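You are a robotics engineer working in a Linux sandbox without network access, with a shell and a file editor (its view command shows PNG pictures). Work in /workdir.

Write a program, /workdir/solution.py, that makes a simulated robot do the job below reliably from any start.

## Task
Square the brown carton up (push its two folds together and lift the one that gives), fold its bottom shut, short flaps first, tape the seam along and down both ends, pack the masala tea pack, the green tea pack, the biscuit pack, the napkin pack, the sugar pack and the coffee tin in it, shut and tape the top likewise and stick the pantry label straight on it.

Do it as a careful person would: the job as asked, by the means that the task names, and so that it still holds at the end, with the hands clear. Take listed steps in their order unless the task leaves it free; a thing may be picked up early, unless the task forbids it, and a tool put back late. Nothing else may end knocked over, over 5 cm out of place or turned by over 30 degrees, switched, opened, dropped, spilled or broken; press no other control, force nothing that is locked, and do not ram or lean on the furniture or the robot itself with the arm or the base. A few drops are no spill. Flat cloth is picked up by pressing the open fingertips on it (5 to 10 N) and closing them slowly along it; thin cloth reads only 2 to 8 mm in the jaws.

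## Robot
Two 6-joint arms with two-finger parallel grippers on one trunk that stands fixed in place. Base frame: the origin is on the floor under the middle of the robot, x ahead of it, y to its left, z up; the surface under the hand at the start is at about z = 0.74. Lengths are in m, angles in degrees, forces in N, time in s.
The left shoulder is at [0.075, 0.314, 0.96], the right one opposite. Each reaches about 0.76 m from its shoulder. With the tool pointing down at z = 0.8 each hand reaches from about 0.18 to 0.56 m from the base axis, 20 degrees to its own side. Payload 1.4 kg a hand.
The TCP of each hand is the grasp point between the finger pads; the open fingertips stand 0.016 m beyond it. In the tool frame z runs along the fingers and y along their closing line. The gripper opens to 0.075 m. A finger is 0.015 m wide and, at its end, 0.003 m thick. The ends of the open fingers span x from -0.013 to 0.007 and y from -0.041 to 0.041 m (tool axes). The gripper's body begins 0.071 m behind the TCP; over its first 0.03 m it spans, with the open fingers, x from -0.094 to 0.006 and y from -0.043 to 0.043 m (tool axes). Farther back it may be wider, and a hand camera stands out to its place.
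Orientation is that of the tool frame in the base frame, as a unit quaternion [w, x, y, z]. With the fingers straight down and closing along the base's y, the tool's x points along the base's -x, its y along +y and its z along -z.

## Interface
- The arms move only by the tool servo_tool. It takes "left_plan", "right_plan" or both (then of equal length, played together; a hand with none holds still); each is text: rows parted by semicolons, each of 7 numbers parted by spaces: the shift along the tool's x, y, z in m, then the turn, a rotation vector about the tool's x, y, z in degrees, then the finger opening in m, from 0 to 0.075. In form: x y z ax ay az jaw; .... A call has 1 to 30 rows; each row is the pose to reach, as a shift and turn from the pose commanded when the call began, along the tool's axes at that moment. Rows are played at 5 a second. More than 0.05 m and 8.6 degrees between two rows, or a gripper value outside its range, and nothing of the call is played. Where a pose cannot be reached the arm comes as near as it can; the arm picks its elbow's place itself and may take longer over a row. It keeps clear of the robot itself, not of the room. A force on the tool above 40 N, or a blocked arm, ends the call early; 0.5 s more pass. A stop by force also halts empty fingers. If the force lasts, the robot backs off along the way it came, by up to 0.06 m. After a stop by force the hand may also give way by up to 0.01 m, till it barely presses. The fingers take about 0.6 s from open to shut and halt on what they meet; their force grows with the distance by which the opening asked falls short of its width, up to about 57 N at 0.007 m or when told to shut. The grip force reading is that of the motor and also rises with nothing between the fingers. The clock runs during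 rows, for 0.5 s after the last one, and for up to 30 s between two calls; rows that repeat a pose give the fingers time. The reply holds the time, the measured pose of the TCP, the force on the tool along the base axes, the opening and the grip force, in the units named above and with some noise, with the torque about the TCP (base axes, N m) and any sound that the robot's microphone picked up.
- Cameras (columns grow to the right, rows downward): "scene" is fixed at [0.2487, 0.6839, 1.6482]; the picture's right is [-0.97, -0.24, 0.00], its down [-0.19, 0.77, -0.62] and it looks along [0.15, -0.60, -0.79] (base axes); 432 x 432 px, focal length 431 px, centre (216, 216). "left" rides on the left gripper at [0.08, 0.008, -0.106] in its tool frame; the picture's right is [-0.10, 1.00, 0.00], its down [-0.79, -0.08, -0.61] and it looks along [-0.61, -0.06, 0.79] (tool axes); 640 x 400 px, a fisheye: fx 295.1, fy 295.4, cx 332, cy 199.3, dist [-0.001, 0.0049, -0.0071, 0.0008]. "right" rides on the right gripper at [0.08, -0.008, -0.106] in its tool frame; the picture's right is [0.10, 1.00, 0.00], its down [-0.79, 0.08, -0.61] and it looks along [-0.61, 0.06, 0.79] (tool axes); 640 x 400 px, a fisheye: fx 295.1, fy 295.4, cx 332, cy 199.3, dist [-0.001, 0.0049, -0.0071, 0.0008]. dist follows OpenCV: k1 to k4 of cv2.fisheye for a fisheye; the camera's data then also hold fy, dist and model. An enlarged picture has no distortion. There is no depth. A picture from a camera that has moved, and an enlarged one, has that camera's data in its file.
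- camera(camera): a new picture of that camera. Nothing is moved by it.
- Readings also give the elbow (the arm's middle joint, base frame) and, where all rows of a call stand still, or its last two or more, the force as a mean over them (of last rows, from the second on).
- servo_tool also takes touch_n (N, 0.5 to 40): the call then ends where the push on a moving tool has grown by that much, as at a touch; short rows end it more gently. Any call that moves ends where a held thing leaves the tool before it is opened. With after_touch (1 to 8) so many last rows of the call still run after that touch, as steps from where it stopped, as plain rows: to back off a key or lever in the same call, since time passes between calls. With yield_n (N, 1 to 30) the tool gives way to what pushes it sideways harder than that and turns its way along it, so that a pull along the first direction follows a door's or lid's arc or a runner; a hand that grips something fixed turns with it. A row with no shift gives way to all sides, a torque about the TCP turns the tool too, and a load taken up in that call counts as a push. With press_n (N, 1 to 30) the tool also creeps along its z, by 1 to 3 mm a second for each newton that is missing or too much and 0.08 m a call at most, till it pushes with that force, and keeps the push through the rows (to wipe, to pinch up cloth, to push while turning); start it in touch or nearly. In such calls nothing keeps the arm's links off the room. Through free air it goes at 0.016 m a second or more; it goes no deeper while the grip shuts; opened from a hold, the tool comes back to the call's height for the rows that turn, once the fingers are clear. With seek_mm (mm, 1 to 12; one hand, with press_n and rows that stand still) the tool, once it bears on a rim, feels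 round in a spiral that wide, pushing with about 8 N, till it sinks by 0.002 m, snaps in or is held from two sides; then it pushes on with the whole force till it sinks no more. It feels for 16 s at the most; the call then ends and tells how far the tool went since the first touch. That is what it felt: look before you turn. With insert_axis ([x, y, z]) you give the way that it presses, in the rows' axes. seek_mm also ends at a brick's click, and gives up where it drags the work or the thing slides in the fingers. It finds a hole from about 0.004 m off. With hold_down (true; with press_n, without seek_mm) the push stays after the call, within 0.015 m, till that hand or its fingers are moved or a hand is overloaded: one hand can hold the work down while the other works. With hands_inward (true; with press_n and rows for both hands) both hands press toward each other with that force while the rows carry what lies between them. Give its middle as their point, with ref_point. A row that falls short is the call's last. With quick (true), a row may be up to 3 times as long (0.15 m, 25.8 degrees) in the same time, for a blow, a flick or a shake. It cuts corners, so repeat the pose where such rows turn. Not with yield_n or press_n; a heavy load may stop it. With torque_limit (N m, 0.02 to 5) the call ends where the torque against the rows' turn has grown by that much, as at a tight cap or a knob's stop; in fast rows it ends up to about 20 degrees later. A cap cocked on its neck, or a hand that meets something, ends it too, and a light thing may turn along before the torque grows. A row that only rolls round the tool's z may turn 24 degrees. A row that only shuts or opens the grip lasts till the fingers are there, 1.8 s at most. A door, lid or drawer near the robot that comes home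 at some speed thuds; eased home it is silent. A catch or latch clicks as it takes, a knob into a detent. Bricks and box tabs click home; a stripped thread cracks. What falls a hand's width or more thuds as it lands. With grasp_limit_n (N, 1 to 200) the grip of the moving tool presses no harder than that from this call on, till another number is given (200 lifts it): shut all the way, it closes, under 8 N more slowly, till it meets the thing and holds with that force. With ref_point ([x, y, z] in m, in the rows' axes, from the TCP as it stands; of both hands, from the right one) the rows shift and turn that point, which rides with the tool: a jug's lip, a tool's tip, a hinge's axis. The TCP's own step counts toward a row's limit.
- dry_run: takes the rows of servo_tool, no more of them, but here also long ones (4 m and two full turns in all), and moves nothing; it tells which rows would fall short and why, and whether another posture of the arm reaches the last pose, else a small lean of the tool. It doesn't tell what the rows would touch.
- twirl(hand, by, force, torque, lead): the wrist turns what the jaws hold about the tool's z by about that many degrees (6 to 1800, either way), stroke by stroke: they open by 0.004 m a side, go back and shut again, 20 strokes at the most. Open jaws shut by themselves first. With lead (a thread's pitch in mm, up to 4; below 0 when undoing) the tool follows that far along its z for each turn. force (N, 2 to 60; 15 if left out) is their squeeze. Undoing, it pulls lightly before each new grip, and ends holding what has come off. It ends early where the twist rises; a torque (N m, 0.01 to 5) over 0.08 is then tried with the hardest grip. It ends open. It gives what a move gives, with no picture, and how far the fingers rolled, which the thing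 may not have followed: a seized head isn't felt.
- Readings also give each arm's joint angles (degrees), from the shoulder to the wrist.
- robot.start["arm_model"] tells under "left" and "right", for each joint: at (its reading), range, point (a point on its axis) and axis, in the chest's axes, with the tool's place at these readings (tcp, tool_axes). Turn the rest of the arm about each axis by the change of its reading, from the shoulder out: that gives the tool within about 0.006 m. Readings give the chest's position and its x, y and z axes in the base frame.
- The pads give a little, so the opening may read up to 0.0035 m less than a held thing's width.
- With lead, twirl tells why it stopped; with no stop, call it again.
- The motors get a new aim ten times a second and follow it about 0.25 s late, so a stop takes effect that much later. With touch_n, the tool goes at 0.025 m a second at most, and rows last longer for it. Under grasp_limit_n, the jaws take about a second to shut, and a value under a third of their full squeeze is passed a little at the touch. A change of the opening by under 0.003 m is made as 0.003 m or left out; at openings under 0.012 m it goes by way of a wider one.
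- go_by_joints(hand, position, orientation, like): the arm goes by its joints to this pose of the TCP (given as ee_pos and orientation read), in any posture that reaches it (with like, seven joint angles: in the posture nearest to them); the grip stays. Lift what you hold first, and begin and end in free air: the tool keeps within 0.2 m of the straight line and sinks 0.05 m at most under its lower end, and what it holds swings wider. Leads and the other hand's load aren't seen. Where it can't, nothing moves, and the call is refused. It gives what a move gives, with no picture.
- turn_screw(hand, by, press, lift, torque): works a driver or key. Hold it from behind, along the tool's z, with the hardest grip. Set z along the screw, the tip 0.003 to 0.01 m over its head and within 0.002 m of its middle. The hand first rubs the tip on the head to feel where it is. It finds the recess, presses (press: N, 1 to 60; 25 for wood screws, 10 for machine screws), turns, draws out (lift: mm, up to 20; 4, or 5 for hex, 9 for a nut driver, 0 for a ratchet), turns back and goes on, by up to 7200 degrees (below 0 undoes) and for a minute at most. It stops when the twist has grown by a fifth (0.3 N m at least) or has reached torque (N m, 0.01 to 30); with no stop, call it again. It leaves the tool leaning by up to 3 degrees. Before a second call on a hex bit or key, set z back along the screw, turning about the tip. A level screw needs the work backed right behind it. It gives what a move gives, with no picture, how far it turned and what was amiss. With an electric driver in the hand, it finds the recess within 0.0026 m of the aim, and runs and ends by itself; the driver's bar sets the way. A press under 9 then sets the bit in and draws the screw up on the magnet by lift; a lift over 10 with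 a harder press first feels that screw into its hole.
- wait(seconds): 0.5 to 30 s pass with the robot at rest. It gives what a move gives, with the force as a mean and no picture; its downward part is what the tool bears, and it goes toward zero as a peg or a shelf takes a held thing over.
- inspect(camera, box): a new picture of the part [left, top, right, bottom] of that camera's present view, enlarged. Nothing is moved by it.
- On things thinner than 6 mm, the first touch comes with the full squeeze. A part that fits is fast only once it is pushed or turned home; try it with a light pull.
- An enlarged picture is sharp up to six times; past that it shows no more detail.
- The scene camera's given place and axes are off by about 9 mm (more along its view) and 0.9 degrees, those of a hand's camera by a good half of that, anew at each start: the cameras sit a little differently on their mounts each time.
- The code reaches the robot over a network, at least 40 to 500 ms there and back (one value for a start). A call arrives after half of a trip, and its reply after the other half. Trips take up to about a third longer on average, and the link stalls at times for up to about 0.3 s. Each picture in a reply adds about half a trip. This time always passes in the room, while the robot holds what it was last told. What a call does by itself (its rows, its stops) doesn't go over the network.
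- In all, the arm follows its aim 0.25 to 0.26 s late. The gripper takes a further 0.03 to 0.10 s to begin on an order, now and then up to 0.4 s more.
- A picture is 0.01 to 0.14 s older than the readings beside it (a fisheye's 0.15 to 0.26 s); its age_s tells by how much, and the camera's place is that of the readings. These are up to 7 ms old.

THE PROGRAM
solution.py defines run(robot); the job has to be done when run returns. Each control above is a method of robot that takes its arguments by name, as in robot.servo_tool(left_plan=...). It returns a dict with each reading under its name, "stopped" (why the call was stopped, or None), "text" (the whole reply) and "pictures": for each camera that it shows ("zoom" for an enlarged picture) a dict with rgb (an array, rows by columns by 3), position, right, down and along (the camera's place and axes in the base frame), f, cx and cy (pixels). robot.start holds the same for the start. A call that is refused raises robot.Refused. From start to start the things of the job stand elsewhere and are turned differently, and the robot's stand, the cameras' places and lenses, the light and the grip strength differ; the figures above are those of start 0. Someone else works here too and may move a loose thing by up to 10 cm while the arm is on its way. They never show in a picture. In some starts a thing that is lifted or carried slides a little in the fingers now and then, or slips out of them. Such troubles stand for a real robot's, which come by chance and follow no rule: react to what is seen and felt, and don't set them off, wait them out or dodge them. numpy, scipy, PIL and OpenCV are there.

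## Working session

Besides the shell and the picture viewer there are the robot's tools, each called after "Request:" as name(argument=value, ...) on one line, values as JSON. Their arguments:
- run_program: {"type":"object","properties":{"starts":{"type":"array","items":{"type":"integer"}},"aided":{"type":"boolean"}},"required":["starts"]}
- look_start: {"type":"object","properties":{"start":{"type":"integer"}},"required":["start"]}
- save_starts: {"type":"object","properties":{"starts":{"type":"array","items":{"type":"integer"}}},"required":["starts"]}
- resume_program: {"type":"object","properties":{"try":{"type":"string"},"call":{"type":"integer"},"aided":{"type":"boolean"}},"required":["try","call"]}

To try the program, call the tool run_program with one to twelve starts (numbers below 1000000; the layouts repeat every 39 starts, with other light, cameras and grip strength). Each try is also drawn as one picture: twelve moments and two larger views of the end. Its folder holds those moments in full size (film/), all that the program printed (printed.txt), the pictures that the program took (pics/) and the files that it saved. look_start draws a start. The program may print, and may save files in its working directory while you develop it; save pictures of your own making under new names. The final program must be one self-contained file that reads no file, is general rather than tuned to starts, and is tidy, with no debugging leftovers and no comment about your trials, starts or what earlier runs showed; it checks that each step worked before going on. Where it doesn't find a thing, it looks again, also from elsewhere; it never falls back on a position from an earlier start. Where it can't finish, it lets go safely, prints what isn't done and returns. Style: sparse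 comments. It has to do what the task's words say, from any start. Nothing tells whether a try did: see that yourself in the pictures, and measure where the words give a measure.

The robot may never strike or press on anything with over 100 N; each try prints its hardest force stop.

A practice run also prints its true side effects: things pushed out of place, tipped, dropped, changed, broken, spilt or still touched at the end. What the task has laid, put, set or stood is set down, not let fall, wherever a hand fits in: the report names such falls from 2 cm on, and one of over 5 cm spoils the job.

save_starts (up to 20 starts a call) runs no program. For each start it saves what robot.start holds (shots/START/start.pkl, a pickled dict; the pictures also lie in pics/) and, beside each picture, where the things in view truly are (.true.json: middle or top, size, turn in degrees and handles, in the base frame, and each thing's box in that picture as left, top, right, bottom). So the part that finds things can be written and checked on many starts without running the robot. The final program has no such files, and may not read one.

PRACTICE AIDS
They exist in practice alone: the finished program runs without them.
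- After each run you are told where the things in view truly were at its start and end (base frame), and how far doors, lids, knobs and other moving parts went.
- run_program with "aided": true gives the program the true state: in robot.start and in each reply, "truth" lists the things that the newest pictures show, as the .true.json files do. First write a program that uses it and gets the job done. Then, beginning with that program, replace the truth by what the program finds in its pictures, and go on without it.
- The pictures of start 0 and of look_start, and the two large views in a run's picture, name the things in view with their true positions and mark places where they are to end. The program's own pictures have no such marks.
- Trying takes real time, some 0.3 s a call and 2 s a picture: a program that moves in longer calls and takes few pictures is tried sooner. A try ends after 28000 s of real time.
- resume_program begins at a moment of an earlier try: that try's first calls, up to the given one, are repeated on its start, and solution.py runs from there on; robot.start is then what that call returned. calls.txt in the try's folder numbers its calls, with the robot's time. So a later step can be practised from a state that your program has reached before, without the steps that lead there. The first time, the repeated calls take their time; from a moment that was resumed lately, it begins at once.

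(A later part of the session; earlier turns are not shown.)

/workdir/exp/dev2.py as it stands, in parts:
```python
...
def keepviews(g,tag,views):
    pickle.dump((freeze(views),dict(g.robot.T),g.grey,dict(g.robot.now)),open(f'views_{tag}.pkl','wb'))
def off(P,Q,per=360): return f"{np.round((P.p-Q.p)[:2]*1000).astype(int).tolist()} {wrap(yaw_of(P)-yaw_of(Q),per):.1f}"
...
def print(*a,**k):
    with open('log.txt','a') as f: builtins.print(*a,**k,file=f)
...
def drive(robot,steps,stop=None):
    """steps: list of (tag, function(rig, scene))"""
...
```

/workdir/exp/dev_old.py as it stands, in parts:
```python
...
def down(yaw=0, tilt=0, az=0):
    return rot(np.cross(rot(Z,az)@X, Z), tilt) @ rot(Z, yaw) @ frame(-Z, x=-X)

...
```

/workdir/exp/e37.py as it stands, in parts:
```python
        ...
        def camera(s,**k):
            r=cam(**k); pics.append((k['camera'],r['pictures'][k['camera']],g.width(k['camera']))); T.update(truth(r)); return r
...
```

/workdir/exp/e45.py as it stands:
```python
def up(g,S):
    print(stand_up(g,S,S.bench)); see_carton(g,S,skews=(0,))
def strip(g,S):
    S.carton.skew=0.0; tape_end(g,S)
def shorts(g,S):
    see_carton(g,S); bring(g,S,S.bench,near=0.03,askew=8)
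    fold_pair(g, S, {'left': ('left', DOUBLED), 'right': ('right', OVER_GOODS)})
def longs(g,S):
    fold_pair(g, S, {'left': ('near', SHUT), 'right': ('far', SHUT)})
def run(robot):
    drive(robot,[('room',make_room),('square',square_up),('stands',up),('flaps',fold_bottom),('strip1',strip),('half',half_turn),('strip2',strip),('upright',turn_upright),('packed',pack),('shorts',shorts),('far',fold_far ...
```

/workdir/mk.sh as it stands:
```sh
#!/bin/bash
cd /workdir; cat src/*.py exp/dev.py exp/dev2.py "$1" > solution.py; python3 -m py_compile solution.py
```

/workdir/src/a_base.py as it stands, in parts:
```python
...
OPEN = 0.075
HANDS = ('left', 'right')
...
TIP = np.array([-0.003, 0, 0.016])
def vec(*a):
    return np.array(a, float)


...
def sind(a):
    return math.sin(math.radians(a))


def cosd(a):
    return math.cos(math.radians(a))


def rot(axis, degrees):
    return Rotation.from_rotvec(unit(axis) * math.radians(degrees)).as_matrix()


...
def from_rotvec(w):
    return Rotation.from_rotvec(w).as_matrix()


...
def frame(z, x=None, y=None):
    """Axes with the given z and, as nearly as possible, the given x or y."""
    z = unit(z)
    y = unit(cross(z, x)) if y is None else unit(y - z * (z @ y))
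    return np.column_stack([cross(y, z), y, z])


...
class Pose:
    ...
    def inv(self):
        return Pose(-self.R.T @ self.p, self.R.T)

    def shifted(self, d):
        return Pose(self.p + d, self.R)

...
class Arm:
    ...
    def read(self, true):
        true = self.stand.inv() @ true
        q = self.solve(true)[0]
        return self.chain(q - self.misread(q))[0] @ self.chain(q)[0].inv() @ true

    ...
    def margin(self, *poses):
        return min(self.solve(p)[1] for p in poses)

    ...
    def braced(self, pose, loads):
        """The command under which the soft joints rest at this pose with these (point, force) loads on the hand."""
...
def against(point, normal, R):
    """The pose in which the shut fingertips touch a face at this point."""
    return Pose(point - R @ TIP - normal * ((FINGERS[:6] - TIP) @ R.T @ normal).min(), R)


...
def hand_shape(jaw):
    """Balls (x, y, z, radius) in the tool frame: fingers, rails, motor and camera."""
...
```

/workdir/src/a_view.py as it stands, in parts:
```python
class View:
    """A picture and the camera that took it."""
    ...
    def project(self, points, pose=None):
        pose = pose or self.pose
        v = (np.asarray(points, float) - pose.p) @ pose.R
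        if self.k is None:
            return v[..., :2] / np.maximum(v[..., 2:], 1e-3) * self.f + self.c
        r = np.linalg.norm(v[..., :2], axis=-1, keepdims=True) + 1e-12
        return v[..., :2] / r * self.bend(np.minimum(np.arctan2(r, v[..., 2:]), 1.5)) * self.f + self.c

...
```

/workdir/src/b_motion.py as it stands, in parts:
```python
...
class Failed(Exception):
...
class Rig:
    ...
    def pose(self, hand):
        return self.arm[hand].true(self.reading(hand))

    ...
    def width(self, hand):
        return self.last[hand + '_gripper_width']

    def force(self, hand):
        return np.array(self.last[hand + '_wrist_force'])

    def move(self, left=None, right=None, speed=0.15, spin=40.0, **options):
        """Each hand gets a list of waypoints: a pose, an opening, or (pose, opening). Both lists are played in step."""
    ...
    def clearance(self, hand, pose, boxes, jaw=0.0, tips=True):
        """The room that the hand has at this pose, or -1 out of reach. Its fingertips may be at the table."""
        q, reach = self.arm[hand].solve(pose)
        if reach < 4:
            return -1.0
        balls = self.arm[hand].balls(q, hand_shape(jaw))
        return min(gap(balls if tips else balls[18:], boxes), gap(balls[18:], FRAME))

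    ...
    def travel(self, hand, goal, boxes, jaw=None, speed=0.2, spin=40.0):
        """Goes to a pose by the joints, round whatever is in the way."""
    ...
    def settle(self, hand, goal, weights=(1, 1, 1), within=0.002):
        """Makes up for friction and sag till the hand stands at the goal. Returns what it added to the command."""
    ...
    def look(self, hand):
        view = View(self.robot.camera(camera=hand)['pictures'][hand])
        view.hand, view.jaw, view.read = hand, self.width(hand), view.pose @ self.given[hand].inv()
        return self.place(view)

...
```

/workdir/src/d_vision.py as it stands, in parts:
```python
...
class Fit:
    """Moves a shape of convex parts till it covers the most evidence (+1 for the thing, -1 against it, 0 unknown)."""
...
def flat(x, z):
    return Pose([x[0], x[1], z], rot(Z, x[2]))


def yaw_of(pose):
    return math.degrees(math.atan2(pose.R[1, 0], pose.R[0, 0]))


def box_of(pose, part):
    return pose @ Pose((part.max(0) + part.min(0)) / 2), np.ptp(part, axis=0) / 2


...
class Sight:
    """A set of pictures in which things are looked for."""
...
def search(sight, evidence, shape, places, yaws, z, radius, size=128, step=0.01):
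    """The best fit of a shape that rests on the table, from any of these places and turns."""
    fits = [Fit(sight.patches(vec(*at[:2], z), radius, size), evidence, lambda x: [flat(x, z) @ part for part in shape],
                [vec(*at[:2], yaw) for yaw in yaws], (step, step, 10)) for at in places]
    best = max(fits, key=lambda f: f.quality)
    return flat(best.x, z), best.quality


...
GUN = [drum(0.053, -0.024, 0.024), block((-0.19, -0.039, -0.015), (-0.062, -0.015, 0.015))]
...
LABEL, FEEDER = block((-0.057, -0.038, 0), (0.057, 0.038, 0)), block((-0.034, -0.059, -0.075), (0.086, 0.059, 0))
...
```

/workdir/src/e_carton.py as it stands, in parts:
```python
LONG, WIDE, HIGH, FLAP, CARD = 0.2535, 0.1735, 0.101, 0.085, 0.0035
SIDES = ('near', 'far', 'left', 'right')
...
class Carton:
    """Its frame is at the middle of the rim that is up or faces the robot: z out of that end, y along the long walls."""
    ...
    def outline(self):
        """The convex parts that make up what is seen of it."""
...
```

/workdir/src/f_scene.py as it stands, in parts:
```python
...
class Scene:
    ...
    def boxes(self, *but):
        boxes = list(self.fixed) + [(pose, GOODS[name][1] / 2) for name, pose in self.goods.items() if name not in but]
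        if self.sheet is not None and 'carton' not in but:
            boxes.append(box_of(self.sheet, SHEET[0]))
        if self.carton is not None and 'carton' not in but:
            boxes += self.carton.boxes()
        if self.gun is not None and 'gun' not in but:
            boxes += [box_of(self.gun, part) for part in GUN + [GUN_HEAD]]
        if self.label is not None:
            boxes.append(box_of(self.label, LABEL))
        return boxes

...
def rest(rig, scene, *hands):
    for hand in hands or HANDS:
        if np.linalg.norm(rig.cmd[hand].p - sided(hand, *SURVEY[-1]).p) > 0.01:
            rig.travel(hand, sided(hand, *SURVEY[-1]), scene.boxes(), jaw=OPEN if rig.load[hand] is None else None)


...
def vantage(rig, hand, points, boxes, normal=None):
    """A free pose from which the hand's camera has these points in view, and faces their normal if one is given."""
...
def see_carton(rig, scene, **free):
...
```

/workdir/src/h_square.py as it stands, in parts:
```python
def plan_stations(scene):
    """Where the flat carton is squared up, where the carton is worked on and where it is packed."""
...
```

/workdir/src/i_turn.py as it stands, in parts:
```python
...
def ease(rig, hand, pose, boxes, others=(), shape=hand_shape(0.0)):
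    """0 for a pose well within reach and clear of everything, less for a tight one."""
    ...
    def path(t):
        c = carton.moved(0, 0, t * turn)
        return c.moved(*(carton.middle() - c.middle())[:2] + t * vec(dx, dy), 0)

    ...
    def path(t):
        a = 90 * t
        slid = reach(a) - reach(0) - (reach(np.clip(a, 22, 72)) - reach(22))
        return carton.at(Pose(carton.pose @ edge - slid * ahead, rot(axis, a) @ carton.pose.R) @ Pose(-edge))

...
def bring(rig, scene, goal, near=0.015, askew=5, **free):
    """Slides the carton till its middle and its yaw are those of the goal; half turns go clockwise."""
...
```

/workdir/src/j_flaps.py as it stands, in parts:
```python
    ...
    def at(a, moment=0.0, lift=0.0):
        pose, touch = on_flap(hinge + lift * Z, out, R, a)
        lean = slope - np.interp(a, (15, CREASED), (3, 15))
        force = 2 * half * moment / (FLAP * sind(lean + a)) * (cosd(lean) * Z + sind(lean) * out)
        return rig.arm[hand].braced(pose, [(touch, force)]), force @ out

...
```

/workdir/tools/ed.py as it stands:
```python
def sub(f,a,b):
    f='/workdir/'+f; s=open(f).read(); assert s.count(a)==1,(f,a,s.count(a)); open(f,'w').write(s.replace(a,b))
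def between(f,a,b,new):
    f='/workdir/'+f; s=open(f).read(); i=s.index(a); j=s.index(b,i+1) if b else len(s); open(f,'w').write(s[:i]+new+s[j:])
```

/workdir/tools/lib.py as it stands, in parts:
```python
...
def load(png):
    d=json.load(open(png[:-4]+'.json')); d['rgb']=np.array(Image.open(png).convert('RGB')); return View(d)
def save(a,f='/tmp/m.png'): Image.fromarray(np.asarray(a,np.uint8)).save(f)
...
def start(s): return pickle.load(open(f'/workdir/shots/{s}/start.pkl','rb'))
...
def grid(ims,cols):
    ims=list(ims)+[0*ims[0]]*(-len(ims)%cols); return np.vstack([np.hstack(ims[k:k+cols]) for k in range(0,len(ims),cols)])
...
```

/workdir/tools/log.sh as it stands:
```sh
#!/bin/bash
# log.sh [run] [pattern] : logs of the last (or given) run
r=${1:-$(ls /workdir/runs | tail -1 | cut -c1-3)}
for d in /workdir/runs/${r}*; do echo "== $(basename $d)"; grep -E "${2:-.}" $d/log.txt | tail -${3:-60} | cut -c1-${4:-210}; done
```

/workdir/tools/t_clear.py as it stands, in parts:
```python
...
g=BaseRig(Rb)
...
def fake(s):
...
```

View /tmp/m.png

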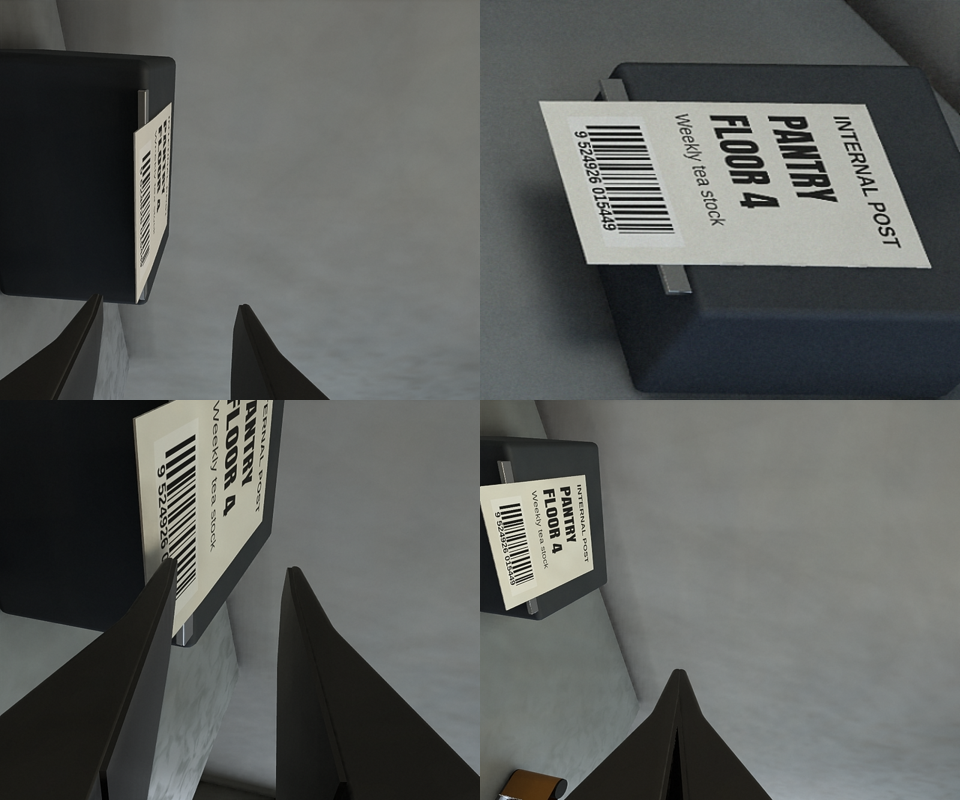

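```bash
cd /workdir && cat > /tmp/p4.py <<'E'
import sys; sys.path.insert(0,'/workdir/tools')
from t_clear import *
def pin(L,pitch,swerve,flip,x=-.043):
    R=L.R@rot(Y,pitch); R=frame(R@rot(Z,swerve)@X,y=flip*R[:,2]); return Pose(L@vec(x,0,0)-R@TIP,R)
A=g.arm['right']
Ss={s:fake(s) for s in range(39)}
for pitch in (5,15,25,35):
  for sw in (-30,0,30):
    for fl in (1,-1):
        bad=[s for s,S in Ss.items() if min(g.clearance('right',pin(S.label,pitch,sw,fl,x),[box_of(S.gun,p) for p in GUN],.03) for x in (-.043,-.09,-.16))<.005]
        print(pitch,sw,fl,len(bad),bad if len(bad)<12 else '',end=' | ')
    print()
print('place')
for yaw in (0,-25,-45):
  for cx,cy in ((.35,-.03),(.40,.02)):
    C=Carton(Pose([cx,cy,.843],rot(Z,yaw)),shut=True,flaps=dict.fromkeys(SIDES,90))
    for side in (1,-1):
        L=C.pose@Pose([side*.042,0,.02],rot(Z,90))
        print(yaw,cx,side,[[round(A.margin(pin(L,p,sw,fl))) for sw in (-45,-30,0) ] for p in (15,30) for fl in (1,-1)])
E
python /tmp/p4.py
```

```text
5 -30 1 31  | 5 -30 -1 23  | 
5 0 1 34  | 5 0 -1 29  | 
5 30 1 35  | 5 30 -1 34  | 
15 -30 1 17  | 15 -30 -1 17  | 
15 0 1 21  | 15 0 -1 11 [2, 3, 5, 9, 12, 14, 15, 24, 29, 33, 38] | 
15 30 1 22  | 15 30 -1 17  | 
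25 -30 1 13  | 25 -30 -1 11 [1, 4, 5, 7, 9, 18, 26, 28, 31, 34, 35] | 
25 0 1 4 [7, 9, 18, 28] | 25 0 -1 4 [2, 3, 7, 9] | 
25 30 1 20  | 25 30 -1 7 [3, 5, 9, 14, 21, 37, 38] | 
35 -30 1 14  | 35 -30 -1 11 [1, 4, 7, 10, 19, 20, 26, 28, 31, 34, 35] | 
35 0 1 4 [7, 18, 28, 35] | 35 0 -1 5 [3, 7, 9, 21, 38] | 
35 30 1 20  | 35 30 -1 7 [3, 5, 9, 14, 21, 37, 38] | 
place
0 0.35 1 [[-6, 14, 15], [-19, -6, -28], [17, 28, 30], [5, -1, -37]]
0 0.35 -1 [[-33, -6, 16], [-44, -38, -19], [0, 9, 31], [-8, -2, -28]]
0 0.4 1 [[7, 22, 18], [-2, 8, -13], [31, 43, 32], [6, 1, -27]]
0 0.4 -1 [[-10, 6, 20], [-16, -10, -5], [16, 24, 33], [10, 6, -19]]
-25 0.35 1 [[-21, -12, 24], [-12, -17, 3], [8, 11, 31], [16, 10, 4]]
-25 0.35 -1 [[-24, -29, 2], [-1, -16, -22], [4, 2, 15], [18, 9, 4]]
-25 0.4 1 [[-2, 3, 28], [4, 1, 13], [25, 27, 45], [21, 19, 8]]
-25 0.4 -1 [[-4, -5, 13], [8, 0, 1], [20, 18, 30], [32, 24, 17]]
-45 0.35 1 [[-4, -17, -6], [17, 1, -17], [14, 8, 13], [26, 19, 7]]
-45 0.35 -1 [[-3, 1, -18], [11, 23, -11], [-13, 11, 7], [20, 31, 10]]
-45 0.4 1 [[10, 2, 7], [25, 13, 2], [21, 24, 27], [29, 35, 23]]
-45 0.4 -1 [[10, 12, 2], [16, 27, 5], [1, 16, 23], [22, 36, 25]]
```

```bash
cd /workdir && cat > src/m_label.py <<'E'


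def label_pinch(label, pitch, swerve, flip, along=-0.042, up=0.0):
    """The hand's pose with its fingertips above and below a spot on the label's middle line."""
    R = label.R @ rot(Y, pitch)
    R = frame(R @ rot(Z, swerve) @ X, y=flip * R[:, 2])
    return Pose(label @ vec(along, 0, up) - R @ TIP, R)


def fit_label(sight, guess, steps):
    """Fits the label's outline. The steps are those of its place and of its turns about its own axes."""
    def pose(x):
        return guess @ Pose(x[:3], from_rotvec(np.radians(x[3:])))

    patches = sight.patches(guess.p, 0.1, 200)
    fit = Fit(patches, lambda p: 2 * np.clip(p.light / 0.3 + 0.3, 0, 1) * (np.linalg.norm(p.tint, axis=2) < 0.3) - 1, lambda x: [pose(x) @ LABEL], [np.zeros(6)], steps)
    return pose(fit.x), fit.quality
E
cat >> exp/dev2.py <<'E'
def ls(g,tag,pic=None):
    t=g.robot.now.get('pantry label')
    print(' ',tag,t and (t['centre'],t['yaw'],t['tilt'],t['size'],t['foot_top_z'],'inhand',np.round(1000*(g.pose('right').inv()@t['centre'])).astype(int).tolist()),*[f"{h[0]} F{np.round(g.force(h)).astype(int).tolist()} w{g.width(h)}" for h in HANDS],[v for k,v in g.last.items() if 'sound' in k or 'heard' in k],(g.ended or '')[:60])
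    if pic is not None:
        v=View(g.robot.start['pictures']['scene']) if 'scene' in g.robot.start.get('pictures',{}) else View(g.robot.camera(camera='scene')['pictures']['scene'])
        c=v.project(pic[None])[0]; r=42; g.robot.inspect(camera='scene',box=[int(c[0]-r),int(c[1]-r),int(c[0]+r),int(c[1]+r)])
E
cat > exp/e46.py <<'E'
exec(open('/workdir/exp/e45.py').read().split('def run')[0])
def lab(g,S):
    way=(25,0,1); rest(g,S,'left')
    g.travel('right',label_pinch(S.label,*way,-0.11,0.02),S.boxes(),jaw=0.04); g.settle('right',label_pinch(S.label,*way,-0.11,0.02))
    sight=Sight(g,[g.look('right')]); t=g.robot.T['pantry label']
    L,q=fit_label(sight,S.label,(.005,.005,.003,0,0,4)); print('old',S.label,'new',L,q,t); keepviews(g,'label',sight.views); S.label=L
    g.move(right=label_pinch(L,*way,-0.075),speed=.06); trim=g.settle('right',label_pinch(L,*way,-0.075)); ls(g,f'before {trim}')
    g.move(right=label_pinch(L,*way).shifted(trim),speed=.04); trim=g.settle('right',label_pinch(L,*way)); g.look('right'); ls(g,'at',L@vec(-.03,0,0))
    g.move(right=[0.02,0.01,0.0,0.0,0.0],grasp_limit_n=30); g.look('right'); ls(g,'shut',L@vec(-.03,0,0))
    for along,up in ((-.055,.012),(-.08,.03),(-.12,.05),(-.15,.09)):
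        g.move(right=label_pinch(L,*way,along,up).shifted(trim),speed=.03); g.look('right'); ls(g,f'pull {along}',L@vec(along+.04,0,up))
def run(robot):
    drive(robot,[('strip4',None),('label',lab)])
E
./mk.sh exp/e46.py
```

```text
(no output)
```

Request:
resume_program(try="091_start22", call=904, aided=true)

```text
start 22: the program ran to its end; ended at 2113 s after 34 calls; force stops 0; side effects: st label is still touched; picture: runs/092_start22/film.png
truly, at the start (base frame, m): masala tea pack middle [0.262, 0.278, 0.76], turned 20.0 degrees; brown carton inside top [0.37, 0.083, 0.828], turned -118.0 degrees; green tea pack middle [0.305, 0.399, 0.76], turned -102.0 degrees; biscuit pack middle [0.47, 0.269, 0.755], turned 77.0 degrees; napkin pack middle [0.578, 0.314, 0.753], turned 2.0 degrees; sugar pack middle [0.415, 0.375, 0.757], turned -99.0 degrees; coffee tin middle [0.554, 0.389, 0.76], turned 28.0 degrees; pantry label middle [0.66, -0.217, 0.815], turned -95.0 degrees; brown carton back bottom flap middle [0.248, -0.045, 0.752], turned to 0.0 degrees (shut 90.0, open 0.0); brown carton back wall middle [0.331, -0.088, 0.752], turned to 178.0 degrees (shut 90.0, open 0.0); brown carton front bottom flap middle [0.327, 0.106, 0.742], turned to 0.0 degrees (shut 90.0, open 0.0); brown carton left bottom flap middle [0.349, 0.139, 0.749], turned to 0.0 degrees (shut 90.0, open 0.0); brown carton back top flap middle [0.414, -0.132, 0.752], turned to 0.0 degrees (shut 90.0, open 0.0); brown carton left wall middle [0.429, 0.097, 0.749], turned to 2.0 degrees (shut 90.0, open 0.0); brown carton front top flap middle [0.493, 0.018, 0.742], turned to 0.0 degrees (shut 90.0, open 0.0); brown carton left top flap middle [0.508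, 0.056, 0.749], turned to 0.0 degrees (shut 90.0, open 0.0)
truly, at the end (base frame, m): brown carton middle [0.448, -0.033, 0.792], turned -93.0 degrees; masala tea pack middle [0.337, 0.053, 0.767], turned -89.0 degrees; green tea pack middle [0.394, 0.043, 0.767], turned -94.0 degrees; sugar pack middle [0.329, -0.033, 0.792], turned -93.0 degrees; coffee tin middle [0.387, -0.037, 0.792], turned 27.0 degrees; pantry label middle [0.545, -0.211, 0.876], turned -96.0 degrees; brown carton right top flap middle [0.356, -0.112, 0.839], turned to 89.9 degrees (shut 90.0, open 0.0); brown carton right wall middle [0.354, -0.156, 0.792], turned to 88.8 degrees (shut 90.0, open 0.0); brown carton front top flap middle [0.405, -0.03, 0.843], turned to 90.2 degrees (shut 90.0, open 0.0); label feeder middle [0.686, -0.219, 0.777], turned -95.0 degrees; red tape gun middle [0.467, -0.42, 0.769], turned 37.0 degrees; brown carton back top flap middle [0.318, -0.028, 0.843], turned to 90.1 degrees (shut 90.0, open 0.0); brown carton left top flap middle [0.367, 0.055, 0.839], turned to 89.9 degrees (shut 90.0, open 0.0); brown carton back wall middle [0.275, -0.025, 0.792], turned to 91.2 degrees (shut 90.0, open 0.0); brown carton left bottom flap middle [0.367, 0.055, 0.745], turned to 89.7 degrees (shut 90.0, open 0.0); brown carton left wall middle [0.369, 0.098, 0.792], turned to 88.8 degrees (shut 90.0, open 0.0)
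truly, parts that move: brown carton back bottom flap turns from 90 (shut) to 0 (open) degrees: 0 at the start, 0 to 0 on the way, 0 at the end; brown carton back wall turns from 90 (shut) to 0 (open) degrees: 178 at the start, 91.1 to 178 on the way, 91.2 at the end; brown carton front bottom flap turns from 90 (shut) to 0 (open) degrees: 0 at the start, 0 to 0 on the way, 0 at the end; brown carton left bottom flap turns from 90 (shut) to 0 (open) degrees: 0 at the start, 0 to 89.8 on the way, 89.7 at the end; brown carton back top flap turns from 90 (shut) to 0 (open) degrees: 0 at the start, -1.1 to 90.3 on the way, 90.1 at the end; brown carton left wall turns from 90 (shut) to 0 (open) degrees: 2 at the start, 2 to 88.9 on the way, 88.8 at the end; brown carton front top flap turns from 90 (shut) to 0 (open) degrees: 0 at the start, -1.3 to 90.3 on the way, 90.2 at the end; brown carton left top flap turns from 90 (shut) to 0 (open) degrees: 0 at the start, 0 to 101.5 on the way, 89.9 at the end
ok label
```

```bash
cd /workdir && tools/log.sh "" . 30 420; cat > tools/pics.py <<'E'
# pics.py run first last cols w : montage of a run's pictures
exec(open('/workdir/tools/lib.py').read())
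d=sorted(glob.glob(f'/workdir/runs/{sys.argv[1]}*'))[-1]; pat=sys.argv[2]; n=int(sys.argv[3]); cols=int(sys.argv[4]); w=int(sys.argv[5])
import re
fs=[f for f in sorted(glob.glob(d+'/pics/*.png'),key=lambda f:int(os.path.basename(f).split('_')[0])) if re.search(pat,f)][-n:]
ims=[]
for f in fs:
    im=Image.open(f).convert('RGB'); im.thumbnail((w,w*3//4)); a=np.zeros((w*3//4,w,3),np.uint8); a[:im.size[1],:im.size[0]]=im; ims.append(a)
print([os.path.basename(f) for f in fs]); save(grid(ims,cols))
E
python tools/pics.py 092 "zoom|right" 12 4 320
```

```text
== 092_start22
resume (np.float64(0.00030000000000002247), '091_start22', 'strip4')
old [0.6467, -0.2222, 0.815] x[1.0, -0.08, 0.0] z[0.0, 0.0, 1.0] new [0.6484, -0.2184, 0.816] x[1.0, -0.09, 0.0] z[0.0, 0.0, 1.0] 0.9425338 {'name': 'pantry label', 'centre': [0.66, -0.217, 0.815], 'size': [0.076, 0.114, 0.0], 'yaw': -95.0, 'tilt': 0, 'foot_top_z': [0.814, 0.816]}
  before [-0.00436384  0.00409232 -0.00068803] ([0.66, -0.217, 0.815], -95.0, 0, [0.076, 0.114, 0.0], [0.814, 0.816], 'inhand', [-1, 38, 95]) l F[1, 1, 1] w0.0747 r F[1, 0, -2] w0.04 [] 
  at ([0.66, -0.217, 0.815], -95.0, 0, [0.076, 0.114, 0.0], [0.814, 0.816], 'inhand', [-1, 21, 65]) l F[0, 1, 0] w0.0747 r F[-2, 0, 0] w0.04 [] 
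  shut ([0.663, -0.217, 0.823], -96.0, 0, [0.076, 0.114, 0.0], [0.815, 0.83], 'inhand', [-2, 20, 65]) l F[1, 1, 1] w0.0747 r F[-2, 0, 0] w0.0004 [] 
  pull -0.055 ([0.65, -0.219, 0.824], -96.0, 3, [0.076, 0.114, 0.0], [0.815, 0.834], 'inhand', [-4, 18, 66]) l F[0, 0, 0] w0.0747 r F[2, 0, 0] w0.0004 [] 
  pull -0.08 ([0.622, -0.218, 0.832], -96.0, 17, [0.076, 0.114, 0.0], [0.815, 0.849], 'inhand', [-4, 13, 68]) l F[0, 0, 2] w0.0747 r F[2, 0, -4] w0.0004 [] 
  pull -0.12 ([0.58, -0.214, 0.841], -96.0, 28, [0.076, 0.114, 0.0], [0.815, 0.867], 'inhand', [-4, 4, 69]) l F[0, 1, 0] w0.0747 r F[2, 0, -2] w0.0004 [] 
  pull -0.15 ([0.545, -0.211, 0.876], -96.0, 39, [0.076, 0.114, 0.0], [0.843, 0.909], 'inhand', [-4, -6, 67]) l F[1, 1, 1] w0.0747 r F[1, -1, 0] w0.0004 [] 
[label call 938 t=2113 real 25]
['993_right.png', '995_zoom.png', '997_right.png', '999_zoom.png', '1001_right.png', '1003_zoom.png', '1005_right.png', '1007_zoom.png', '1009_right.png', '1011_zoom.png', '1013_right.png', '1015_zoom.png']
```

View /tmp/m.png

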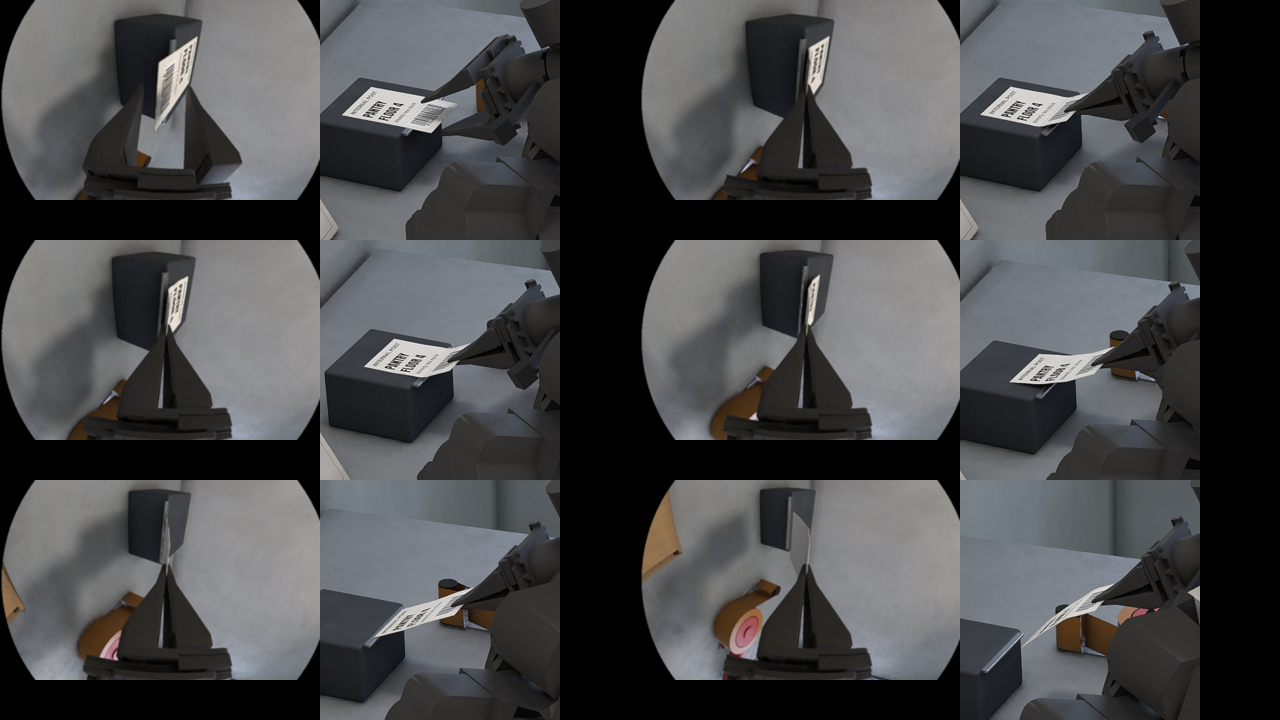

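```bash
cd /workdir && cat > src/m_label.py <<'E'


PINCH, DROOP = -0.042, 14
PEELING = ((-0.055, 0.012), (-0.072, 0.04), (-0.085, 0.085), (-0.085, 0.125))


def label_pinch(label, way, along=PINCH, up=0.0):
    """The hand's pose with its fingertips above and below a spot on the label's middle line."""
    pitch, swerve, flip = way
    R = label.R @ rot(Y, pitch)
    R = frame(R @ rot(Z, swerve) @ X, y=flip * R[:, 2])
    return Pose(label @ vec(along, 0, up) - R @ TIP, R)


def label_place(carton, side):
    """On a long flap, beside the seam and along it."""
    return carton.pose @ Pose(vec(side * 0.043, -0.01, CARD / 2), rot(Z, 90))


def laying(place, way, slope):
    """The hand's pose with the label's free end at its place and the rest rising at this slope."""
    return label_pinch(place, (25, *way[1:]), 0.057 - 0.1 * cosd(slope), 0.1 * sind(slope))


def fit_label(sight, guess, steps):
    """Fits the label's outline. The steps are those of its place and of its turns about its own axes."""
    def pose(x):
        return guess @ Pose(x[:3], from_rotvec(np.radians(x[3:])))

    def evidence(p):
        return 2 * np.clip(p.light / 0.3 + 0.3, 0, 1) * (np.linalg.norm(p.tint, axis=2) < 0.3) - 1

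    fit = Fit(sight.patches(guess.p, 0.1, 200), evidence, lambda x: [pose(x) @ LABEL], [np.zeros(6)], steps)
    return pose(fit.x), fit.quality


def plan_label(rig, scene):
    """The way to pinch the label, the carton's pose and the flap with which both taking and laying are easy."""
    boxes, options = scene.boxes('label', 'carton'), []
    for way in itertools.product((25, 32, 40, 48, 18), (0, -15, 15, -30, 30), (1, -1)):
        poses = [label_pinch(scene.label, way, *step) for step in ((-0.095, 0.015), (PINCH, 0), PEELING[-1])]
        taking = min(ease(rig, 'right', p, boxes, shape=hand_shape(0.04)) for p in poses) - abs(way[0] - 25) / 4 - abs(way[1]) / 6
        for (ahead, yaw), side in itertools.product(((0, 0), (0, -25), (0.03, -25), (0.03, -45)), (1, -1)) if taking > -60 else ():
            goal = scene.bench @ flat((ahead, 0, yaw), 0)
            carton = scene.carton.at(goal.shifted(scene.carton.depth * Z))
            poses = [laying(label_place(carton, side), way, slope) for slope in (4, 55)]
            score = min(ease(rig, 'right', p, boxes) for p in poses) - 3 * bool(yaw) - 50 * ahead
            options.append((taking + score, way, goal, side))
    if not options or max(o[0] for o in options) < -60:
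        raise Failed('the label is out of reach')
    return max(options, key=lambda o: o[0])


def take_label(rig, scene, way):
    """Pinches the end of the label that overhangs the feeder and peels the label off. False if it was not there."""
    rest(rig, scene, 'left')
    rig.travel('right', label_pinch(scene.label, way, -0.095, 0.015), scene.boxes(), jaw=0.04)
    label, quality = fit_label(Sight(rig, [rig.look('right')]), scene.label, (0.005, 0.005, 0.003, 0, 0, 4)); print('label',label,quality,rig.robot.T['pantry label']['centre'])
    if quality < 0.7 or np.linalg.norm(label.p - scene.label.p) > 0.03:
        return False
    rig.move(right=label_pinch(label, way, -0.075), speed=0.06)
    rig.move(right=label_pinch(label, way).shifted(rig.settle('right', label_pinch(label, way, -0.075))), speed=0.04)
    trim = rig.settle('right', label_pinch(label, way))
    rig.move(right=[0.02, 0.01, 0.0, 0.0, 0.0], grasp_limit_n=30); ls(rig,'shut')
    rig.move(right=[label_pinch(label, way, *step).shifted(trim) for step in PEELING], speed=0.04); ls(rig,'peeled')
    return True


def wiping(rig, place, along, force=0.0, up=0.0):
    """The command with which the left fingertips press on the label."""
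    point = place @ vec(along, 0, up)
    return rig.arm['left'].braced(against(point, Z, place.R @ rot(Y, 25) @ frame(-Z, x=X)), [(point, force * Z)])


def lay_label(rig, scene, way, place):
    """The free end touches first. The left hand presses it on before the right one lets go, then wipes the label down."""
    rig.travel('left', wiping(rig, place, 0.05, 0, 0.07).shifted(0.03 * place.R[:, 0]), scene.boxes(), jaw=0.0)
    above = laying(place, way, 42).shifted(0.015 * Z)
    rig.move(right=above, speed=0.05)
    trim = rig.settle('right', above); ls(rig,'above',place.p)
    rig.move(right=[laying(place, way, slope).shifted(trim) for slope in (42, 34)], speed=0.03); ls(rig,'touch',place.p)
    rig.move(right=[laying(place, way, slope).shifted(trim) for slope in (26, 18, 10, 5)], speed=0.03); ls(rig,'laid',place.p)
    rig.move(left=[wiping(rig, place, 0.045, 0, 0.015), wiping(rig, place, 0.045), wiping(rig, place, 0.045, 5), wiping(rig, place, 0.01, 5)], speed=0.04); ls(rig,'pressed',place.p)
    held = rig.cmd['right']
    rig.load['right'] = None
    rig.move(right=[(held.shifted(0.003 * Z), 0.012)] * 3 + [held.shifted(0.003 * Z - 0.035 * place.R[:, 0]), held @ Pose(-0.08 * Z)], speed=0.03); ls(rig,'free',place.p)
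    rest(rig, scene, 'right')
    rig.move(left=[wiping(rig, place, along, 5) for along in (-0.025, -0.054)] + [wiping(rig, place, -0.054), wiping(rig, place, -0.054, 0, 0.015)], speed=0.04); ls(rig,'wiped',place.p)
    for jaw in (0.054, 0.027):
        rig.move(left=[(wiping(rig, place, 0.054, 0, 0.015), jaw), wiping(rig, place, 0.054)] + [wiping(rig, place, along, 7) for along in (0.054, 0, -0.054)]
                 + [wiping(rig, place, -0.054), wiping(rig, place, -0.054, 0, 0.02)], speed=0.05); ls(rig,'wiped',place.p)


def stick_label(rig, scene):
    score, way, goal, side = plan_label(rig, scene); print('label plan',round(score),way,goal,side)
    bring(rig, scene, goal, near=0.025, askew=8)
    take_label(rig, scene, way)
    place = label_place(scene.carton, side)
    hanging = label_pinch(Pose(0 * Z), (-DROOP, *way[1:])).inv()
    rig.load['right'], scene.label = np.c_[hanging @ np.array([(0, 0, 0), (0.035, 0.015, 0), (0.035, -0.015, 0)]), (0.04, 0.03, 0.03)], None
    rig.travel('right', laying(place, way, 42).shifted(0.045 * Z), scene.boxes(), speed=0.1, spin=25)
    guess = rig.pose('right') @ hanging
    rig.travel('left', vantage(rig, 'left', guess @ LABEL, scene.boxes(), guess.R[:, 2]), scene.boxes(), jaw=OPEN)
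    sight = Sight(rig, [rig.look('left')]); keepviews(rig,'hang',sight.views)
    seen, quality = fit_label(sight, guess, (0.005, 0.005, 0, 0, 4, 4)); print('hanging',guess,seen,quality); ls(rig,'hang')
    lay_label(rig, scene, way, place)
    see_carton(rig, scene)
    seen, quality = fit_label(scene.sight, label_place(scene.carton, side), (0.005, 0.005, 0, 0, 0, 4)); print('stuck',label_place(scene.carton, side),seen,quality); ls(rig,'end',place.p)
E
python - <<'E'
import sys; sys.path.insert(0,'/workdir/tools')
from ed import *
sub('src/f_scene.py',"        if self.label is not None:\n","        if self.label is not None and 'label' not in but:\n")
E
cat > tools/t_label.py <<'E'
import sys; sys.path.insert(0,'/workdir/tools')
from t_clear import *
for s in range(39):
    S=fake(s); S.goods={}; _,S.bench,_=plan_stations(S); S.sheet=None; S.gun=Pose(S.gun.p,rot(Z,10)); S.carton=Carton(S.bench.shifted(.103*Z),shut=True,flaps=dict.fromkeys(SIDES,90))
    try: sc,w,G,side=plan_label(g,S); print(s,round(sc),w,round(yaw_of(G)),side,end=' | ')
    except Failed: print(s,'FAIL',end=' | ')
E
python tools/t_label.py; cat > exp/e46.py <<'E'
def run(robot):
    drive(robot,[('strip4',None),('label',stick_label)])
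E
./mk.sh exp/e46.py
```

```text
0 0 (25, 0, 1) 0 1 | 1 0 (25, 0, 1) 0 1 | 2 -1 (25, 0, 1) 0 1 | 3 0 (25, 0, 1) 0 1 | 4 0 (25, 0, 1) 0 1 | 5 0 (25, 0, 1) 0 1 | 6 0 (25, 0, 1) 0 1 | 7 -5 (18, 15, 1) 0 1 | 8 0 (25, 0, 1) 0 1 | 9 -2 (32, 0, 1) 0 1 | 10 0 (25, 0, 1) 0 1 | 11 0 (25, 0, 1) 0 1 | 12 -2 (32, 0, 1) 0 1 | 13 0 (25, 0, 1) 0 1 | 14 0 (25, 0, 1) 0 1 | 15 0 (25, 0, 1) 0 1 | 16 0 (25, 0, 1) 0 1 | 17 0 (25, 0, 1) 0 1 | 18 -10 (18, 15, 1) 0 1 | 19 -1 (25, 0, 1) 0 1 | 20 0 (25, 0, 1) 0 1 | 21 0 (25, 0, 1) 0 1 | 22 0 (25, 0, 1) 0 1 | 23 0 (25, 0, 1) 0 1 | 24 0 (25, 0, 1) 0 1 | 25 0 (25, 0, 1) 0 1 | 26 -2 (18, 0, 1) 0 1 | 27 0 (25, 0, 1) 0 1 | 28 -8 (18, 15, 1) 0 1 | 29 0 (25, 0, 1) 0 1 | 30 0 (25, 0, 1) 0 1 | 31 0 (25, 0, 1) 0 1 | 32 0 (25, 0, 1) 0 1 | 33 0 (25, 0, 1) 0 1 | 34 -1 (25, 0, 1) 0 1 | 35 -3 (25, 15, 1) 0 1 | 36 0 (25, 0, 1) 0 1 | 37 0 (25, 0, 1) 0 1 | 38 -2 (32, 0, 1) 0 1 | 
```

Request:
resume_program(try="091_start22", call=904, aided=true)

```text
start 22: the program ran to its end; ended at 2166 s after 48 calls; force stops 0; side effects: none; picture: runs/093_start22/film.png
truly, at the start (base frame, m): masala tea pack middle [0.262, 0.278, 0.76], turned 20.0 degrees; brown carton inside top [0.37, 0.083, 0.828], turned -118.0 degrees; green tea pack middle [0.305, 0.399, 0.76], turned -102.0 degrees; biscuit pack middle [0.47, 0.269, 0.755], turned 77.0 degrees; napkin pack middle [0.578, 0.314, 0.753], turned 2.0 degrees; sugar pack middle [0.415, 0.375, 0.757], turned -99.0 degrees; coffee tin middle [0.554, 0.389, 0.76], turned 28.0 degrees; pantry label middle [0.66, -0.217, 0.815], turned -95.0 degrees; brown carton back bottom flap middle [0.248, -0.045, 0.752], turned to 0.0 degrees (shut 90.0, open 0.0); brown carton back wall middle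 [0.331, -0.088, 0.752], turned to 178.0 degrees (shut 90.0, open 0.0); brown carton front bottom flap middle [0.327, 0.106, 0.742], turned to 0.0 degrees (shut 90.0, open 0.0); brown carton left bottom flap middle [0.349, 0.139, 0.749], turned to 0.0 degrees (shut 90.0, open 0.0); brown carton back top flap middle [0.414, -0.132, 0.752], turned to 0.0 degrees (shut 90.0, open 0.0); brown carton left wall middle [0.429, 0.097, 0.749], turned to 2.0 degrees (shut 90.0, open 0.0); brown carton front top flap middle [0.493, 0.018, 0.742], turned to 0.0 degrees (shut 90.0, open 0.0); brown carton left top flap middle [0.508, 0.056, 0.749], turned to 0.0 degrees (shut 90.0, open 0.0)
truly, at the end (base frame, m): brown carton middle [0.426, -0.219, 0.792], turned -101.0 degrees; pantry label middle [0.382, -0.221, 0.845], turned -12.0 degrees; brown carton back top flap middle [0.297, -0.197, 0.843], turned to 89.9 degrees (shut 90.0, open 0.0); brown carton right top flap middle [0.324, -0.286, 0.839], turned to 89.9 degrees (shut 90.0, open 0.0); brown carton back wall middle [0.255, -0.189, 0.792], turned to 91.2 degrees (shut 90.0, open 0.0); brown carton front top flap middle [0.384, -0.21, 0.843], turned to 90.2 degrees (shut 90.0, open 0.0); brown carton left top flap middle [0.357, -0.122, 0.839], turned to 89.9 degrees (shut 90.0, open 0.0); brown carton right wall middle [0.316, -0.328, 0.792], turned to 88.8 degrees (shut 90.0, open 0.0); brown carton left wall middle [0.364, -0.079, 0.792], turned to 88.8 degrees (shut 90.0, open 0.0); brown carton front bottom flap middle [0.384, -0.21, 0.742], turned to 90.0 degrees (shut 90.0, open 0.0); red tape gun middle [0.467, -0.42, 0.769], turned 37.0 degrees
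truly, parts that move: brown carton back bottom flap turns from 90 (shut) to 0 (open) degrees: 0 at the start, 0 to 0 on the way, 0 at the end; brown carton back wall turns from 90 (shut) to 0 (open) degrees: 178 at the start, 91.2 to 178 on the way, 91.2 at the end; brown carton front bottom flap turns from 90 (shut) to 0 (open) degrees: 0 at the start, 0 to 90 on the way, 90 at the end; brown carton left bottom flap turns from 90 (shut) to 0 (open) degrees: 0 at the start, 0 to 89.7 on the way, 89.7 at the end; brown carton back top flap turns from 90 (shut) to 0 (open) degrees: 0 at the start, 0 to 90.1 on the way, 89.9 at the end; brown carton left wall turns from 90 (shut) to 0 (open) degrees: 2 at the start, 2 to 88.8 on the way, 88.8 at the end; brown carton front top flap turns from 90 (shut) to 0 (open) degrees: 0 at the start, 0 to 90.2 on the way, 90.2 at the end; brown carton left top flap turns from 90 (shut) to 0 (open) degrees: 0 at the start, 0 to 89.9 on the way, 89.9 at the end
ok label
```

```bash
cd /workdir && tools/log.sh "" . 30 260 | sed -E 's/\[0.076, 0.114, 0.0\], //'; python tools/pics.py 093 "zoom" 9 5 240
```

```text
== 093_start22
resume (np.float64(0.00030000000000002247), '091_start22', 'strip4')
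label plan 0 (25, 0, 1) [0.35, -0.03, 0.74] x[1.0, 0.0, 0.0] z[0.0, 0.0, 1.0] 1
label [0.6481, -0.2184, 0.8168] x[1.0, -0.1, 0.0] z[0.0, 0.0, 1.0] 0.9295198 [0.66, -0.217, 0.815]
  shut ([0.663, -0.218, 0.823], -96.0, 1, [0.815, 0.832], 'inhand', [-1, 20, 66]) l F[1, 1, 0] w0.0747 r F[0, 1, 0] w0.0004 [] 
  peeled ([0.609, -0.216, 0.907], -96.0, 38, [0.874, 0.94], 'inhand', [-2, -6, 69]) l F[1, 1, 0] w0.0747 r F[3, 1, -2] w0.0004 [] 
hanging [0.397, -0.0289, 0.9335] x[0.07, 0.78, -0.63] z[0.04, 0.63, 0.78] [0.3969, -0.0324, 0.9363] x[0.06, 0.83, -0.56] z[0.04, 0.56, 0.83] 0.8185189
  hang ([0.413, -0.031, 0.933], -6.0, 39, [0.899, 0.966], 'inhand', [-19, -11, 57]) l F[4, -1, 2] w0.0747 r F[-1, 1, 0] w0.0004 [] 
  above ([0.409, -0.028, 0.898], -5.0, 40, [0.864, 0.932], 'inhand', [-20, -12, 56]) l F[0, 0, 1] w0.0 r F[2, 0, 1] w0.0004 [] 
  touch ([0.405, -0.031, 0.875], -5.0, 35, [0.845, 0.906], 'inhand', [-17, -7, 59]) l F[1, 0, 0] w0.0 r F[0, 0, 1] w0.0004 [] 
  laid ([0.405, -0.039, 0.853], -5.0, 1, [0.845, 0.862], 'inhand', [-18, 17, 57]) l F[1, 1, 0] w0.0 r F[0, 1, 2] w0.0004 [] 
  pressed ([0.405, -0.04, 0.853], -5.0, 0, [0.845, 0.862], 'inhand', [-17, 17, 56]) l F[-5, 9, 6] w0.0 r F[-1, -1, 1] w0.0004 [] 
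  free ([0.403, -0.053, 0.845], -6.0, 0, [0.845, 0.845], 'inhand', [-19, 12, 125]) l F[-2, 5, 6] w0.0 r F[0, 0, 0] w0.0122 [] 
  wiped ([0.397, -0.12, 0.845], -10.0, 0, [0.845, 0.845], 'inhand', [202, 234, 237]) l F[-2, 2, -2] w0.0 r F[0, 0, 0] w0.0751 [] 
  wiped ([0.382, -0.216, 0.845], -12.0, 0, [0.845, 0.845], 'inhand', [160, 150, 211]) l F[-1, 2, -1] w0.054 r F[2, 0, -1] w0.0751 [] 
  wiped ([0.382, -0.221, 0.845], -12.0, 0, [0.845, 0.845], 'inhand', [158, 146, 210]) l F[-3, 2, -1] w0.027 r F[0, -1, 0] w0.0751 [] 
t2164 c949 see_carton q0.88 at [0.327, -0.209, 0.792] yaw -10.0 err [-14, -6, 1] 1.0 skew 0.0/1.2 [90, 90, 85, 87] bt=90 fb=90 ft=90 lt=90 rt=90 
stuck [0.3672, -0.2266, 0.8448] x[0.17, 0.98, 0.0] z[0.0, 0.0, 1.0] [0.3674, -0.221, 0.8448] x[0.22, 0.97, 0.0] z[0.0, 0.0, 1.0] 0.8010068
  end ([0.382, -0.221, 0.845], -12.0, 0, [0.845, 0.845], 'inhand', [-148, -121, 154]) l F[2, -1, 1] w0.0751 r F[3, -2, 2] w0.0751 [] 
[label call 952 t=2166 real 62]
['1000_zoom.png', '1003_zoom.png', '1006_zoom.png', '1009_zoom.png', '1012_zoom.png', '1016_zoom.png', '1020_zoom.png', '1024_zoom.png', '1030_zoom.png']
```

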